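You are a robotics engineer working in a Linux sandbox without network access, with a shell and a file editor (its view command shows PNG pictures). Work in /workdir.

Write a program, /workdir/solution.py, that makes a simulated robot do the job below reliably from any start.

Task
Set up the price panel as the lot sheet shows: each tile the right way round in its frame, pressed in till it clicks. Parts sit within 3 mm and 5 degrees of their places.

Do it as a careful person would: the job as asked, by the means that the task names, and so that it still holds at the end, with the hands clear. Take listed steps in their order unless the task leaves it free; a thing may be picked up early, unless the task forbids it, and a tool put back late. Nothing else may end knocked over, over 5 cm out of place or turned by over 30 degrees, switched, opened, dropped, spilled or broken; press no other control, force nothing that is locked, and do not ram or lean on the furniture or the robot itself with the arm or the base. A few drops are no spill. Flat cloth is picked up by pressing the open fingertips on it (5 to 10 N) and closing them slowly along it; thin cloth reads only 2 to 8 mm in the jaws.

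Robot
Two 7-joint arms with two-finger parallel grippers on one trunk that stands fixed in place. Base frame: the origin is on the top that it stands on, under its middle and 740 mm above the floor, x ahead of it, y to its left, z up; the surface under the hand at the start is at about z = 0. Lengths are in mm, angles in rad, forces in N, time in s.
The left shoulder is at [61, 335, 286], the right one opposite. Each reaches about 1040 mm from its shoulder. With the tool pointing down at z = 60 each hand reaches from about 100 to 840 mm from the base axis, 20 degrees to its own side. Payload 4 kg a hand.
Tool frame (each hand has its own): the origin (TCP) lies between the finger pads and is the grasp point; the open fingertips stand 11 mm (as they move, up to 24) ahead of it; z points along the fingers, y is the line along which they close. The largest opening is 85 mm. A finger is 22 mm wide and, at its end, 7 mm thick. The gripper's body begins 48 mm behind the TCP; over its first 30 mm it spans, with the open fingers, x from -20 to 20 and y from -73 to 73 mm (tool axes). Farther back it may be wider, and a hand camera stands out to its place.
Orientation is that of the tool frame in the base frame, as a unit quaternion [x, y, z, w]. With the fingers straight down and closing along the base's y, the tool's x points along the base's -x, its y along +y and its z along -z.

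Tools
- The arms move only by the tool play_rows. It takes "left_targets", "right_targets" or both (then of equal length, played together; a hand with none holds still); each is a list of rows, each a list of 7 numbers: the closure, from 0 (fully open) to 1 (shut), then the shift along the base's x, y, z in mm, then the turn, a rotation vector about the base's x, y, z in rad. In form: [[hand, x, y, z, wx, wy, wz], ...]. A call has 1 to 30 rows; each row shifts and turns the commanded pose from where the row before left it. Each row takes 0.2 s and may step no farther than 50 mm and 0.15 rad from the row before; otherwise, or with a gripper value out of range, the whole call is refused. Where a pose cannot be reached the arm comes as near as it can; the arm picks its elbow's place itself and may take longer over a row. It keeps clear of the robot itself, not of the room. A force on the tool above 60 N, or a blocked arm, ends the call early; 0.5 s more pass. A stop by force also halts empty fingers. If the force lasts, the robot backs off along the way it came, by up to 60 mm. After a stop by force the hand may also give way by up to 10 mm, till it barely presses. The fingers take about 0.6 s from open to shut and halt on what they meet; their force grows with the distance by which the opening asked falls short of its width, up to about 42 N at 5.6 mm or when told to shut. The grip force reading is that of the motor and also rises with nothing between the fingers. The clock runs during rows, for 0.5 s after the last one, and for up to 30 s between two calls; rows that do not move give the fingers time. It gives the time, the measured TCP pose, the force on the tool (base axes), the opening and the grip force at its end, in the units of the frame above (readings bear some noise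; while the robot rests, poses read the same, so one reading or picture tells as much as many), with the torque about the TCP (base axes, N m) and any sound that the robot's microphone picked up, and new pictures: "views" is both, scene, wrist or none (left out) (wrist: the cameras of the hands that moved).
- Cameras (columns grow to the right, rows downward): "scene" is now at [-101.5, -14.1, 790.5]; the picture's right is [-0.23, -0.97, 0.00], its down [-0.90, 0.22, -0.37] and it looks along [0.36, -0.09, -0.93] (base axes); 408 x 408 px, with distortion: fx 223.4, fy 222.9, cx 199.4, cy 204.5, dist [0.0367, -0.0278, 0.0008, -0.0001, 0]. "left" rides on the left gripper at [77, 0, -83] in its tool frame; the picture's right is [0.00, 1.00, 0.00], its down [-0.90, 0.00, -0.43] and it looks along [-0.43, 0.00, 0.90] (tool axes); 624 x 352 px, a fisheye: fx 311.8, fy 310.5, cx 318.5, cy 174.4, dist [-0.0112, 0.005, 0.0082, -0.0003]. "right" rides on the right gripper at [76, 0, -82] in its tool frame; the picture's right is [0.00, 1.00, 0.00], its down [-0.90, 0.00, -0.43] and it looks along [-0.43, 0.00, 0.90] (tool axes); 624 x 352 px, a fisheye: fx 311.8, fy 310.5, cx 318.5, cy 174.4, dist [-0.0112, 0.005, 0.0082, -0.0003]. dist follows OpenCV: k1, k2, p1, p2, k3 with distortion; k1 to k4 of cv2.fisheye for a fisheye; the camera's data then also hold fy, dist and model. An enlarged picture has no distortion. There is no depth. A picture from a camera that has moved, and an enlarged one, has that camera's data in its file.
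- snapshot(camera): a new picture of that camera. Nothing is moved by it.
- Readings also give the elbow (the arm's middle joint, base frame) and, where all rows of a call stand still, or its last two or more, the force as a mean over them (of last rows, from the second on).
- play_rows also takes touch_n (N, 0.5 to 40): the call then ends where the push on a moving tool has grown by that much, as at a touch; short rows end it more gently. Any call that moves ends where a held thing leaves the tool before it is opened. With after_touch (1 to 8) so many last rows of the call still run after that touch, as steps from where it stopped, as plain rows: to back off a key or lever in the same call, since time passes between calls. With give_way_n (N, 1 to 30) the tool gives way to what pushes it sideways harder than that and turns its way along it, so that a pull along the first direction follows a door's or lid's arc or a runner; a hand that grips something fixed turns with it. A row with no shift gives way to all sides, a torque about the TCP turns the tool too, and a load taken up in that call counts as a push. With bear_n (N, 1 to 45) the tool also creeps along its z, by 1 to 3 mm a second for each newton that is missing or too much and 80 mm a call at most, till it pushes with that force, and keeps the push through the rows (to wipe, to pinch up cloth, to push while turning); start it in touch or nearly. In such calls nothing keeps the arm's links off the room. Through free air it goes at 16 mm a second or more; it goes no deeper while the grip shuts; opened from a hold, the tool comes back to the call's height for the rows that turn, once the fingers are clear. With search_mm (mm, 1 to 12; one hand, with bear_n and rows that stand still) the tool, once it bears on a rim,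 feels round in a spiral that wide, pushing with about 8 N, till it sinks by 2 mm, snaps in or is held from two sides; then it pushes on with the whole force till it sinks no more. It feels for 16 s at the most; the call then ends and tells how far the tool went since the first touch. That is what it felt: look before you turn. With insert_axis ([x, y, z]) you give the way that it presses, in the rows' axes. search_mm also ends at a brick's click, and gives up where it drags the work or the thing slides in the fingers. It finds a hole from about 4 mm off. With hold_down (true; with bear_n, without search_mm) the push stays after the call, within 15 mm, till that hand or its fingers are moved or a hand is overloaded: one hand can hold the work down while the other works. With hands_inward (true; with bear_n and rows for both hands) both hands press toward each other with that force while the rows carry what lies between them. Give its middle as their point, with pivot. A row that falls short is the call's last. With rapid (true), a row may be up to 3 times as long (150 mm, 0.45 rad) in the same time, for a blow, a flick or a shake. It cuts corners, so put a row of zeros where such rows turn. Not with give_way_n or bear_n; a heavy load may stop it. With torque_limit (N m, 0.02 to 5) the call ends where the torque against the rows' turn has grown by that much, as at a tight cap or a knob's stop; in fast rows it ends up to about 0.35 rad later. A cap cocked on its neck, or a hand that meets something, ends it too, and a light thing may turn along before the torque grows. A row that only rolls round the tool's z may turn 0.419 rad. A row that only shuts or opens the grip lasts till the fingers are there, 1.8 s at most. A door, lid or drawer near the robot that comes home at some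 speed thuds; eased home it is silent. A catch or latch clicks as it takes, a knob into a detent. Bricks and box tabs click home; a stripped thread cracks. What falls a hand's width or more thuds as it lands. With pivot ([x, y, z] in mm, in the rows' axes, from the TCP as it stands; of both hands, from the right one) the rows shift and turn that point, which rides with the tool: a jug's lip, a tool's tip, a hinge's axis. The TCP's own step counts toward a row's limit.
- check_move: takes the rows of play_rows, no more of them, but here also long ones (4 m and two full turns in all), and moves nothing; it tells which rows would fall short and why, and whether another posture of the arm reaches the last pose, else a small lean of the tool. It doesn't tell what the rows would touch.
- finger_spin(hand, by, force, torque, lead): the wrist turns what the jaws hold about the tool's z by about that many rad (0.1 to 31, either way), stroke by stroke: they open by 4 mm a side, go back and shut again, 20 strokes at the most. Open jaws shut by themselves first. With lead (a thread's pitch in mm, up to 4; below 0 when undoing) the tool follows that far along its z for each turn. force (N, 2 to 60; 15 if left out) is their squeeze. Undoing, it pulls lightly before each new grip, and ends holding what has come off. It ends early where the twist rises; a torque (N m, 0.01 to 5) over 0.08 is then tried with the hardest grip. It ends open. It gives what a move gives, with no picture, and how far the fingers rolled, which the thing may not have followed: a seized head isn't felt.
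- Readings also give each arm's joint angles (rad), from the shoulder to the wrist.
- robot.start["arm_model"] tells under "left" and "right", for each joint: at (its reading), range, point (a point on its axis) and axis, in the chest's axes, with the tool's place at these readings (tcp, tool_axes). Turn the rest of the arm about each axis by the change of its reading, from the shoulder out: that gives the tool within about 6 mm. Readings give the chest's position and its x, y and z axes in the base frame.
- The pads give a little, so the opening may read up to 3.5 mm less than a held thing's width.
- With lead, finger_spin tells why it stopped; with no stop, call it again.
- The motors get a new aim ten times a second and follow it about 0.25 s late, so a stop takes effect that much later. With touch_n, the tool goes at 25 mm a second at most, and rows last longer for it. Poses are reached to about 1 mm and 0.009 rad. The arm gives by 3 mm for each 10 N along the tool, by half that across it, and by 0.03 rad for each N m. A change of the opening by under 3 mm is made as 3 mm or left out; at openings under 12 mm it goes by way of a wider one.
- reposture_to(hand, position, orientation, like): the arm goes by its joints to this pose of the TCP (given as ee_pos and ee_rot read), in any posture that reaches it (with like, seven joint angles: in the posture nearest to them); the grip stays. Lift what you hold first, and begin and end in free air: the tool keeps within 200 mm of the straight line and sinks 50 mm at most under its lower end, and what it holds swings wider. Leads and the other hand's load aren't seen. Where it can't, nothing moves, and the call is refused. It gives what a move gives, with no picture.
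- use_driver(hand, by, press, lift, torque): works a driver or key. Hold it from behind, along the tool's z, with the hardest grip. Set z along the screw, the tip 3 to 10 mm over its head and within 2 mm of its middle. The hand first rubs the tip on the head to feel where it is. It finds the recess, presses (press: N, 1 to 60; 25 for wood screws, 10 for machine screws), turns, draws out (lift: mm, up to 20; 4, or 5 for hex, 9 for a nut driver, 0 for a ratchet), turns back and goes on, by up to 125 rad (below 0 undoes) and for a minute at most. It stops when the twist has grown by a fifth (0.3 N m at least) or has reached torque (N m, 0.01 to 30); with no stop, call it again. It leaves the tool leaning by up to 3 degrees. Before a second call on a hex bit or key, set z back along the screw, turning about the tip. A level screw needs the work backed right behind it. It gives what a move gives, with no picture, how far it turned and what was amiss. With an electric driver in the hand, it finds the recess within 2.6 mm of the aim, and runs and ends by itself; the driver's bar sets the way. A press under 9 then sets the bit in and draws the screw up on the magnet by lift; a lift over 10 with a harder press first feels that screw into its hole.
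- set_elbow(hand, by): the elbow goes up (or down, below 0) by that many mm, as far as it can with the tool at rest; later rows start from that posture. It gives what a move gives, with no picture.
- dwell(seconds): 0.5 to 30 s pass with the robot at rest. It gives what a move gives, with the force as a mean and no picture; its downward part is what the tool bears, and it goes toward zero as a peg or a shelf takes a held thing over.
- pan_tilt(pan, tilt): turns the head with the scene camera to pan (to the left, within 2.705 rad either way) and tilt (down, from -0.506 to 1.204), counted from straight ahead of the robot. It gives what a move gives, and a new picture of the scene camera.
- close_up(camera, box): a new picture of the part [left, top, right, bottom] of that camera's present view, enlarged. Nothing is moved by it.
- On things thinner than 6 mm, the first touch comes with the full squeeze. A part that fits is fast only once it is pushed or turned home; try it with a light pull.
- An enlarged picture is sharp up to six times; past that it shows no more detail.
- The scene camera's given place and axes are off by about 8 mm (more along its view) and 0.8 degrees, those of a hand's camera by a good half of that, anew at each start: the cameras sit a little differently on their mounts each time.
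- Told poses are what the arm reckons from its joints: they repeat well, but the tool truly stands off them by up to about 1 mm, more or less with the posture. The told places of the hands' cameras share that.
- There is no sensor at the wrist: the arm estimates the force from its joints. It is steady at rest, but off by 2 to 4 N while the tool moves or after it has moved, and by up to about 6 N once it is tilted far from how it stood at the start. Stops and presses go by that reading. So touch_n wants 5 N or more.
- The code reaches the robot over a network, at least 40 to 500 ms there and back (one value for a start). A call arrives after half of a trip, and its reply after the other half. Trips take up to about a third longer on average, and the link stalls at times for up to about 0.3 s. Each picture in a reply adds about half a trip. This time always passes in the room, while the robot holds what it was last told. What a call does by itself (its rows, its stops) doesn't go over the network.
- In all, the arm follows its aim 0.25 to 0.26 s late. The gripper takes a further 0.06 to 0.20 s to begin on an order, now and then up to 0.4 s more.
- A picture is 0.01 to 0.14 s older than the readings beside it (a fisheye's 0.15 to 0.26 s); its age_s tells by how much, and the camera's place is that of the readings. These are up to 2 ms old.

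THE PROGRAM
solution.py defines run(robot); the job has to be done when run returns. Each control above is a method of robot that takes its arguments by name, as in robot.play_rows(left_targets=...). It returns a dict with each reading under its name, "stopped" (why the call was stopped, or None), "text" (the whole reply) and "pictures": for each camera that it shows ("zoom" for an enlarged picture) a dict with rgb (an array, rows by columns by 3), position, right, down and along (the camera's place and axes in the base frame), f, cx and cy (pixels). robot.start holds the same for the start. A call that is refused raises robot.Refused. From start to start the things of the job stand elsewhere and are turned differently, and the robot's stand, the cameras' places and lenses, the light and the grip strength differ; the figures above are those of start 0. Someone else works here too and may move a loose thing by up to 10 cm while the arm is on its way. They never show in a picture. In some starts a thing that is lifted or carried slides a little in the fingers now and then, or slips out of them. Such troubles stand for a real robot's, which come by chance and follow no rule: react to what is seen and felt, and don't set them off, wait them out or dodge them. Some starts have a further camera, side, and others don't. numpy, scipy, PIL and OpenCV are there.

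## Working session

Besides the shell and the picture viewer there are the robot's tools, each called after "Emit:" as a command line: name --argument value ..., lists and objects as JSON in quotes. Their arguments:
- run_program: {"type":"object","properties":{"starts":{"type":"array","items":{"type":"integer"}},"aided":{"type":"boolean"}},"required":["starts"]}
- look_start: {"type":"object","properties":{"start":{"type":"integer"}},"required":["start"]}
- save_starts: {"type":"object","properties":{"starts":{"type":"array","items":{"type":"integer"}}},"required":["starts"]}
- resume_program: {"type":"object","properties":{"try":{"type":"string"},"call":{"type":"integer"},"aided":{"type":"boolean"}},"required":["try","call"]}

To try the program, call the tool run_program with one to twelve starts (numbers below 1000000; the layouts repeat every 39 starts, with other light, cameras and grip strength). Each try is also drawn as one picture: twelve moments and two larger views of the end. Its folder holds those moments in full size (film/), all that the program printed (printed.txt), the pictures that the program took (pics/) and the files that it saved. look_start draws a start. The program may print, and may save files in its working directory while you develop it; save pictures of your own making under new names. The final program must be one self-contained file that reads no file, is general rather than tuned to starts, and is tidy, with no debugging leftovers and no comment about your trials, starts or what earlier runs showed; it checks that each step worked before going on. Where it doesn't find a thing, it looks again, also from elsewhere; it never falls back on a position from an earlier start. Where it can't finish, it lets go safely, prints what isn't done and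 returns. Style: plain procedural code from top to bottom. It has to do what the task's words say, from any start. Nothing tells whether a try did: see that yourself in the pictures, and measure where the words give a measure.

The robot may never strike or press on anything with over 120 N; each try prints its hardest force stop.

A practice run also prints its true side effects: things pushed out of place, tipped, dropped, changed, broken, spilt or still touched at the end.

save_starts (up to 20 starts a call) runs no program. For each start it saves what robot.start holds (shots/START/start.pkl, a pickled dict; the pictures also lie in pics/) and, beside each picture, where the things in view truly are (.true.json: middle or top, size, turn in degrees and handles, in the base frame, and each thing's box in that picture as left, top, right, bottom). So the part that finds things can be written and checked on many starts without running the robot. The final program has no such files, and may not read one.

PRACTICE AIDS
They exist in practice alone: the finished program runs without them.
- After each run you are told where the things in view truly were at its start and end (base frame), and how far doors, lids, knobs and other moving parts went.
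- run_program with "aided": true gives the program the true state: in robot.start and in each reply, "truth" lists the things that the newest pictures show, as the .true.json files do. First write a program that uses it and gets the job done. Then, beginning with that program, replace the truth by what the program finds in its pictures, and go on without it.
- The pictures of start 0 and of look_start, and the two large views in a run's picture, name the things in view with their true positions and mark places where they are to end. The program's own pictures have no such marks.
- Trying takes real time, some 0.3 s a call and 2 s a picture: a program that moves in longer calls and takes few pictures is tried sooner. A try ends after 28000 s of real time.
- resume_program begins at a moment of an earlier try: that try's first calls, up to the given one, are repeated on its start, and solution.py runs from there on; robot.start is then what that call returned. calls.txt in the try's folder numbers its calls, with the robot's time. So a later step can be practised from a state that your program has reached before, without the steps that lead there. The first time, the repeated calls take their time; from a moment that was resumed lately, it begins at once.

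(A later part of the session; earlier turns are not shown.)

```bash
cd /workdir && sed -n 1060,1500p solution.py
```

```text
    """Whether the view shows the panel. If so, its pose is brought up to date."""
    return note_panel(rig, find_panel(view, rig.panel, NEARLY_ON_TABLE, filled_frames(rig)))


def note_sheet(rig, picture):
    if picture is not None:
        foot = at_height(picture, 0) @ make_pose((-SHEET_PICTURE_AT[0], -SHEET_PICTURE_AT[1], 0))
        rig.sheet = foot
        rig.spots.append(foot[:2, 3])
    return picture is not None


def find_panel_and_sheet(rig):
    """Looks round from above, first by turning the raised hands and then from other places."""
    def inspect(view):
        if rig.panel is None:
            note_panel(rig, find_panel(view, None, LOOSELY_ON_TABLE, {}))
        if rig.sheet is None:
            note_sheet(rig, find_sheet_picture(view, None))
        return rig.panel is not None and rig.sheet is not None

    for hand in HANDS:
        lift(rig, hand, max(10, 370 - tool_pose(rig, hand)[2, 3]))
    for turn in (0, 1.57, 1.57):
        for hand in HANDS:
            joints = joints_of(rig, hand)
            joints[6] -= turn * np.sign(rig.chain[hand].at[6])
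            if (turn == 0 or travel(rig, hand, joints)) and inspect(snapshot(rig, hand)):
                return True
    earlier = []
    for spot in 2 * [(300, -100), (600, -100), (450, -330), (450, 300)]:
        view = look_at(rig, flat_pose(*spot, 60, 0), 450, earlier)
        if view and inspect(view):
            return True
    return False


def find_panel_again(rig):
    """Measures the panel anew. Returns the view in which it was found, or None."""
    earlier = []
    for distance in (330, 420, 420, 500):
        view = look_at(rig, rig.panel, distance, earlier)
        if view and sees_panel(rig, view):
            return view
    return None


def fit_mount(sightings):
    """The correction of a camera's mount and the panel's pose that best explain (view, pose) pairs.

    Also gives the misfit in the worst of the views.
    """
    guess = at_height(sightings[-1][1], PANEL_FLOOR)
    gauges = [measure_edges(view, pose, panel_edges(view, pose, {}), 3.0)[0] for view, pose in sightings]

    def poses(x):
        return make_pose(x[:3], x[3:6]), guess @ flat_pose(x[6], x[7], 0, x[8])

    def misfits(x):
        mount, panel = poses(x)
        return [distances(SimpleNamespace(**{**vars(view), "pose": view.pose @ mount}), panel) - x[9]
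                for (view, _), distances in zip(sightings, gauges)]

    sigmas = (6, 6, 12, 0.012, 0.012, 0.012, 20, 20, 0.1, 0.3)
    x, _ = solve(lambda x: np.concatenate(misfits(x)), sigmas, 0.1, 10)
    return (*poses(x), max(np.percentile(np.abs(misfit), 70) for misfit in misfits(x)))


def calibrate(rig, hand):
    """Finds how the hand's camera truly sits, from views of the panel taken several ways round.

    Returns the views, corrected, or None. Views that disagree, as after a move of the panel, are redone.
    """
    earlier, sightings = [], []
    for _ in range(10):
        view = look_at(rig, rig.panel, 320, earlier[-3:], [hand])
        if view is None:
            continue
        earlier.append(view)
        pose = find_panel(view, rig.panel, LOOSELY_ON_TABLE, {})
        if pose is None:
            continue
        sightings = sightings[-2:] + [(view, pose)]
        rig.panel = at_height(pose, PANEL_FLOOR)
        if len(sightings) < 3:
            continue
        mount, panel, misfit = fit_mount(sightings)
        if misfit < 2.0:
            rig.mount[hand] = mount
            note_panel(rig, panel)
            for view in earlier:
                view.pose = view.pose @ mount
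            return earlier
    return None


def read_sheet(rig):
    """The tile that the lot sheet shows in each frame that could be read."""
    wanted, earlier, scale = {}, [], SHEET_PICTURE_SCALE
    for distance in (360, 320, 420, 320, 420):
        view = look_at(rig, rig.sheet @ PICTURE_ON_SHEET, distance, earlier)
        picture = view and find_sheet_picture(view, rig.sheet @ PICTURE_ON_SHEET)
        if not note_sheet(rig, picture):
            continue
        zoom = close_up(rig, view, carry(picture, corners(*PANEL_SIZE) * scale))
        for slot, (x, y, *size) in enumerate(FRAMES):
            name, score, lead = read_face(zoom, picture @ make_pose((x * scale, y * scale, 0)), size, 3, scale)
            if score > 0.7 and lead > 0.08:
                wanted[slot] = name
        if len(wanted) == len(FRAMES):
            break
    return wanted


def search_table(rig, names, earlier):
    """Looks over the table, outward from what is known on it, till the named tiles are found."""
    grid = raster(1800, 1800, 1 / 36) + [*rig.panel[:2, 3], TILE_THICKNESS]
    cells = grid.reshape(-1, 3)
    feet = np.array([(0, 0)] + [rig.chain[hand].points[0, :2] for hand in HANDS])
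    from_feet = np.linalg.norm(cells[:, None, :2] - feet, axis=2).min(1)
    unseen = 1.0 * ((from_feet > 65) & (from_feet < 1100) & (sheet_gap(rig, cells) > 10)
                    & (carry(np.linalg.inv(rig.sheet), cells)[:, 1] < SHEET_SIZE[1] / 2))
    for view in earlier:
        note_tiles(rig, view)
        unseen[well_seen(rig, view, cells)] *= 0.1
    for _ in range(20):
        if all(is_known(rig, name) for name in names):
            break
        from_known = np.linalg.norm(cells[:, None, :2] - np.array(rig.spots), axis=2).min(1)
        promise = unseen * np.exp(-from_known / 100)
        promise *= ndimage.gaussian_filter(promise.reshape(grid.shape[:2]), 2.0).ravel() ** 2
        target = cells[promise.argmax()]
        doubts = [rig.tiles[name] for name in names if name in rig.tiles and rig.tiles[name].sure is False]
        if doubts:
            target = rig.tiles.pop(doubts[0].name).pose[:3, 3]
        unseen[np.linalg.norm(cells - target, axis=1) < 80] *= 0.3
        view = look_at(rig, make_pose(target), 260 if doubts else 360, [])
        if view:
            note_tiles(rig, view)
            unseen[well_seen(rig, view, cells)] *= 0.1


def find_tile_again(rig, name):
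    """Looks for a tile round where it was last, and then all over the table."""
    earlier = []
    last = rig.tiles.pop(name).pose if name in rig.tiles else None
    for distance in () if last is None else (300, 380, 300):
        view = look_at(rig, at_height(last, TILE_THICKNESS), distance, earlier)
        if view is None:
            continue
        sees_panel(rig, view)
        note_tiles(rig, view)
        if not is_known(rig, name) or things_gap(rig, footprint(name, rig.tiles[name].pose), name) < 0:
            note_tile(rig, locate_tile(rig, view, name, at_height(last, 17), 110, np.arange(90) * np.pi / 45))
        if is_known(rig, name):
            return
    search_table(rig, [name], earlier)


# ---------------------------------------------------------------- choosing grips

LOOK_HEIGHT = 60.0


def finger_gap(rig, name, tools, span, opening):
    """How far the fingers, closed on a span or opened wider, stay from the things about."""
    points = [(x, side * y, tip_length(span) - back) for x in (-11, -4, 4, 11) for side in (-1, 1)
              for y in (span / 2 + 3, opening / 2 + 7.5) for back in (0, 7, 14, 21)]
    return things_gap(rig, carry(tools, points), name)


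def tool_over(x, depth, tilt, span):
    """The tool, leaning about its closing line, with the fingertips this far under a face at x."""
    tip = make_pose((x - 10 * np.sin(tilt), 0, 11 * abs(np.sin(tilt)) - depth), (0, tilt, 0))
    return tip @ HAND_DOWN @ make_pose((0, 0, -tip_length(span)))


def grips(name, depth):
    """The ways to hold a tile: the tool's pose in the tile's frame, the span, the tilt and a cost."""
    width, height = TILES[name][:2]
    for quarter in range(4):
        span, length = (width, height) if quarter % 2 else (height, width)
        if span > 60:
            continue
        far = length / 2 - 14
        for tilt in (0, 0.25, -0.25, 0.5, -0.5, 0.75, -0.75, 0.9, 1.05):
            for x in (0, far / 2, -far / 2, far, -far) if length > 60 else (0, far, -far) if far > 5 else (0,):
                pose = flat_pose(0, 0, 0, quarter * np.pi / 2) @ tool_over(x, depth, tilt, span)
                yield SimpleNamespace(pose=pose, span=span, quarter=quarter, tilt=tilt,
                                      cost=2.5 * abs(tilt) + abs(x) / 25 + 0.8 * max(0, 6 - depth))


def ways_to_pick(rig, name, pose):
    """The grips that a hand can take on the tile at this pose, the cheapest first."""
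    ways, depths = [], [7.7] if pose[2, 3] < TILE_THICKNESS + 3 else [6.0, 4.0]
    for span in TILES[name][:2]:
        options = [grip for depth in depths for grip in grips(name, depth) if grip.span == span]
        if not options:
            continue
        tools = pose @ np.array([grip.pose for grip in options])
        room = finger_gap(rig, name, tools, span, span + 10)
        for hand in HANDS:
            joints, costs = postures(rig, hand, tools, span + 10, LOOK_HEIGHT)
            costs += np.clip(4 - room, 0, None) * 0.6 + 0.7 * (hand != rig.active)
            costs += [2 * rig.setbacks[name, hand, grip.quarter] for grip in options]
            ways += [SimpleNamespace(hand=hand, grip=grip, joints=joints[k], cost=costs[k] + grip.cost)
                     for k, grip in enumerate(options) if costs[k] < np.inf and room[k] > -1]
    return sorted(ways, key=lambda way: way.cost)


def direct_plans(rig, name, slot, ways):
    """Of the ways to pick that also serve to set the tile into its frame, the best for each hand and turn."""
    frame, plans = frame_pose(rig.panel, slot), []
    for hand in HANDS:
        for quarter in range(4):
            options = [way for way in ways if way.hand == hand and way.grip.quarter == quarter
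                       and -0.3 < way.grip.tilt < 0.8]
            if not options:
                continue
            span, tools = options[0].grip.span, frame @ np.array([way.grip.pose for way in options])
            joints, costs = postures(rig, hand, tools, span + 8, CARRY_HEIGHT - SEATED_TOP)
            costs += [way.cost + way.grip.cost / 2 + 0.15 * np.abs(end - way.joints).max()
                      for way, end in zip(options, joints)]
            costs[finger_gap(rig, name, shifted(tools, (0, 0, 1.5)), span, span + 8) <= 2] = np.inf
            best = costs.argmin()
            if costs[best] < np.inf:
                plans.append(SimpleNamespace(**vars(options[best]), goal=frame, direct=True, total=costs[best]))
    return sorted(plans, key=lambda plan: plan.total)


def free_spots(rig, name):
    """Spots in the work area where the tile can lie turned any way, the handiest first."""
    spots = raster(900, 900, 1 / 30).reshape(-1, 3) + [*rig.panel[:2, 3], 0]
    normals, offsets = work_area(rig)
    radius = np.hypot(*TILES[name][:2]) / 2
    room = np.min([things_gap(rig, spots[:, None], name) - 10, sheet_gap(rig, spots) - 90,
                   (offsets - spots[:, :2] @ normals.T).min(1) + radius,
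                   np.linalg.norm(spots, axis=1) - 150], 0) - radius
    reach = np.array([np.linalg.norm(spots[:, :2] - rig.chain[hand].points[1, :2], axis=1) for hand in HANDS])
    cost = np.abs(reach - 480).min(0) + 0.5 * np.linalg.norm(spots - rig.tiles[name].pose[:3, 3], axis=1)
    usable = (room > 8) & (reach.min(0) > 200)
    return spots[usable][np.argsort((cost - 4 * np.minimum(room, 25))[usable])]


def staging_plans(rig, name, slot, ways):
    """Ways to pick the tile, each with a free spot to lay it on from which it can go into its frame."""
    tried, plans = [], []
    for spot in free_spots(rig, name) if ways else []:
        if any(np.linalg.norm(spot - earlier) < 80 for earlier in tried):
            continue
        tried.append(spot)
        goals = np.array([flat_pose(*spot[:2], TILE_THICKNESS, yaw) for yaw in np.arange(12) * np.pi / 6])
        options = []
        for way in [way for hand in HANDS for way in [way for way in ways if way.hand == hand][:2]]:
            joints, costs = postures(rig, way.hand, goals @ way.grip.pose, way.grip.span + 10, LOOK_HEIGHT)
            options += zip(way.cost + costs + 0.25 * np.abs(joints - way.joints).max(1), goals, [way] * 12)
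        cost, goal, way = min(options, key=lambda option: option[0])
        onward = cost < np.inf and direct_plans(rig, name, slot, ways_to_pick(rig, name, goal))
        if onward:
            total = cost + onward[0].total + 4 * rig.detours[name]
            plans.append(SimpleNamespace(**vars(way), goal=goal, direct=False, total=total))
        if len(tried) == 6:
            break
    return plans


def take_hold(rig, hand, name, in_hand):
    """Records where the tile sits in the tool's frame."""
    rig.in_hand[hand] = in_hand
    rig.load[hand] = carry(in_hand, corners(*TILES[name][:2]) - [0, 0, TILE_THICKNESS])


def posture_over(rig, hand, span, goal):
    """The posture that holds the tile just above a pose, or None."""
    tool = goal @ np.linalg.inv(rig.in_hand[hand])
    joints, costs = postures(rig, hand, [tool], span + 8, CARRY_HEIGHT - goal[2, 3])
    return joints[0] if costs[0] < np.inf else None


def stays_low(rig, name, plan):
    """Whether the plan will let the tile be carried level and low, so that it comes to no harm if it slips."""
    hand, lifted = plan.hand, rig.tiles[name].pose.copy()
    lifted[2, 3] = CARRY_HEIGHT
    joints, _ = inverse(rig.chain[hand], (lifted @ plan.grip.pose)[None], [plan.joints])
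    reading = {hand + "_joint angles": joints[0], hand + "_finger_gap": plan.grip.span,
               other(hand) + "_joint angles": parked_joints(rig, other(hand))}
    then = SimpleNamespace(**{**vars(rig), "reading": reading, "in_hand": {}, "load": {}})
    take_hold(then, hand, name, np.linalg.inv(plan.grip.pose))
    goal = posture_over(then, hand, plan.grip.span, plan.goal)
    return goal is not None and plan_carry(then, hand, goal) is not None


def plan_move(rig, name, slot):
    """How to take the tile to its frame, or to a handier spot first, or None."""
    ways = ways_to_pick(rig, name, rig.tiles[name].pose)
    plans = direct_plans(rig, name, slot, ways)
    if plans and plans[0].total < 8 and stays_low(rig, name, plans[0]):
        return plans[0]
    plans = sorted(plans + staging_plans(rig, name, slot, ways), key=lambda plan: plan.total)
    low = (plan for plan in plans if plan.total < plans[0].total + 8 and stays_low(rig, name, plan))
    return next(low, plans[0] if plans else None)


def plan_drag(rig, name, slot):
    """How a fingertip can slide the tile toward its frame or into the open, or None."""
    pose, width = rig.tiles[name].pose, TILES[name][0]
    outline = carry(pose, border_edges(*TILES[name][:2], 6.0)[0] - [0, 0, TILE_THICKNESS - 2])
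    least = np.clip(things_gap(rig, outline, name) - 0.5, 0.5, 5)
    to_frame = (frame_pose(rig.panel, slot) - pose)[:3, 3] * [1, 1, 0]
    length, plans = np.clip(np.linalg.norm(to_frame), 5, 70), []
    leans = np.array([(yaw, tilt) for yaw in np.arange(16) * np.pi / 8 for tilt in (0, 0.5, 0.8, 1.0, 1.1)])
    for bearing in np.arctan2(to_frame[1], to_frame[0]) + np.arange(16) * np.pi / 8:
        pull = length * np.array([np.cos(bearing), np.sin(bearing), 0])
        way = outline + np.linspace(0.2, 1, 10)[:, None, None] * pull
        room = np.minimum(things_gap(rig, way, name), sheet_gap(rig, way).min(1))
        if room.min() < least:
            continue
        spot = carry(pose, [[np.sign(pull @ pose[:3, 0]) * (width / 2 - 15), 0, 0]])[0]
        tools = np.array([flat_pose(*spot, yaw) @ tool_over(0, 0, tilt, 0) for yaw, tilt in leans])
        left_over = 2.5 * np.linalg.norm(to_frame - pull) / length - min(room[-1], 20) / 10
        for hand in HANDS:
            joints, costs = postures(rig, hand, tools, 0, 25)
            costs += postures(rig, hand, shifted(tools, pull), 0)[1] + 2 * leans[:, 1] + left_over
            best = costs.argmin()
            if costs[best] < np.inf:
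                plans.append(SimpleNamespace(hand=hand, joints=joints[best], pull=pull, cost=costs[best]))
    return min(plans, key=lambda plan: plan.cost, default=None)


# ---------------------------------------------------------------- handling a tile

def lose_track(rig, name, pose):
    """Marks a tile as having to be looked for again, round this pose."""
    rig.tiles[name] = SimpleNamespace(name=name, pose=pose, sure=None)


def holds(rig, hand, span):
    return not rig.slipped and span - 5 < gap_of(rig, hand) < span + 2


def let_go(rig, hand, name, span):
    """Opens the fingers round a tile that rests on something, and raises the hand clear of it."""
    pose = tool_pose(rig, hand) @ rig.in_hand[hand]
    if holds(rig, hand, span):
        rig.tiles[name] = SimpleNamespace(name=name, pose=pose, sure=True)
        set_opening(rig, hand, span + 8)
    else:
        print(f"{name} has slipped out of the fingers")
        lose_track(rig, name, pose)
    rig.in_hand[hand], rig.load[hand] = None, np.zeros((0, 3))
    lift(rig, hand, 24)


def pick_up(rig, name, plan):
    """Looks at the tile from close by, grips it and lifts it. Returns whether the hand holds it."""
    hand, grip, expected = plan.hand, plan.grip, rig.tiles[name].pose
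    if not go_to(rig, hand, plan.joints):
        rig.setbacks[name, hand, grip.quarter] += 1
        return False
    set_opening(rig, hand, grip.span + 10)
    view = snapshot(rig, hand)
    note_tiles(rig, view)
    tile = locate_tile(rig, view, name, expected, 14, (-0.1, 0, 0.1))
    if tile is None or not tile.sure:
        lose_track(rig, name, rig.tiles[name].pose if name in rig.tiles else expected)
        return False
    note_tile(rig, tile)
    shift, turn = pose_step(expected, tile.pose)
    tool = tile.pose @ grip.pose
    if (np.linalg.norm(shift) > 8 or np.linalg.norm(turn) > 0.12
            or finger_gap(rig, name, tool[None], grip.span, grip.span + 10)[0] < -1.5):
        return False
    reached = settle(rig, hand, shifted(tool, (0, 0, 12)))
    if reached:
        glide(rig, hand, tool, 4.0, touch_n=10)
        reached = tool_pose(rig, hand)[2, 3] < tool[2, 3] + 2
    if reached:
        rig.slipped = False
        set_opening(rig, hand, 0)
    if not reached or not holds(rig, hand, grip.span):
        set_opening(rig, hand, grip.span + 10)
        lift(rig, hand, LOOK_HEIGHT)
        rig.setbacks[name, hand, grip.quarter] += 0.5
        lose_track(rig, name, tile.pose)
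        return False
    take_hold(rig, hand, name, np.linalg.inv(tool_pose(rig, hand)) @ tile.pose)
    lift(rig, hand, max(20, CARRY_HEIGHT - tile.pose[2, 3]))
    if not holds(rig, hand, grip.span):
        let_go(rig, hand, name, grip.span)
    return rig.in_hand[hand] is not None


def carry_over(rig, hand, span, goal):
    """Takes the held tile to just above a pose. Returns whether it is there and still held."""
    joints = posture_over(rig, hand, span, goal)
    return joints is not None and travel(rig, hand, joints) and holds(rig, hand, span)


def lay_down(rig, hand, name, span, goals):
    """Lays the held tile on the first of these poses that it gets to, or else where it is.

    Returns that pose or None.
    """
    goal = next((goal for goal in goals if holds(rig, hand, span) and carry_over(rig, hand, span, goal)), None)
    if holds(rig, hand, span):
        touch_down(rig, hand, (tool_pose(rig, hand) @ rig.in_hand[hand])[2, 3] - TILE_THICKNESS + 1.5)
    let_go(rig, hand, name, span)
    pose = rig.tiles[name].pose
    if goal is not None and is_known(rig, name) and pose[2, 3] < TILE_THICKNESS + 4:
        rig.tiles[name].pose = at_height(pose, TILE_THICKNESS)
    else:
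        lose_track(rig, name, pose)
    lift(rig, hand, 20)
    return goal


def measure_held(rig, view, name):
    """Measures how the tile sits in the fingers now. Returns whether it could."""
    tool = tool_pose(rig, view.hand)
    guess = tool @ rig.in_hand[view.hand]
    zoom = close_up(rig, view, carry(guess, corners(*TILES[name][:2])), 12)
    fits = []
    for pitch in (0, 0.1, -0.1, 0.2, -0.2, 0.35, -0.35):
        start = match(zoom, guess @ make_pose(turn=(0, pitch, 0)), template(name), 12)[1]
        pose, agree = fit_pose(zoom, start, print_edges(name), (3, 3, 3, 0.02, 0.1, 0.03))
        fits.append((agree.mean(), pose))
        if agree.mean() > 0.8:
            break
    share, pose = max(fits, key=lambda fit: fit[0])
    if share > 0.45:
        take_hold(rig, view.hand, name, np.linalg.inv(tool) @ pose)
    return share > 0.45


def set_in(rig, hand, name, span, slot):
    """Sets the held tile into its frame and lets go. Returns False if it has not let go."""
    for _ in range(3):
        if not carry_over(rig, hand, span, frame_pose(rig.panel, slot)):
            return False
        view = snapshot(rig, hand)
        if not measure_held(rig, view, name):
```

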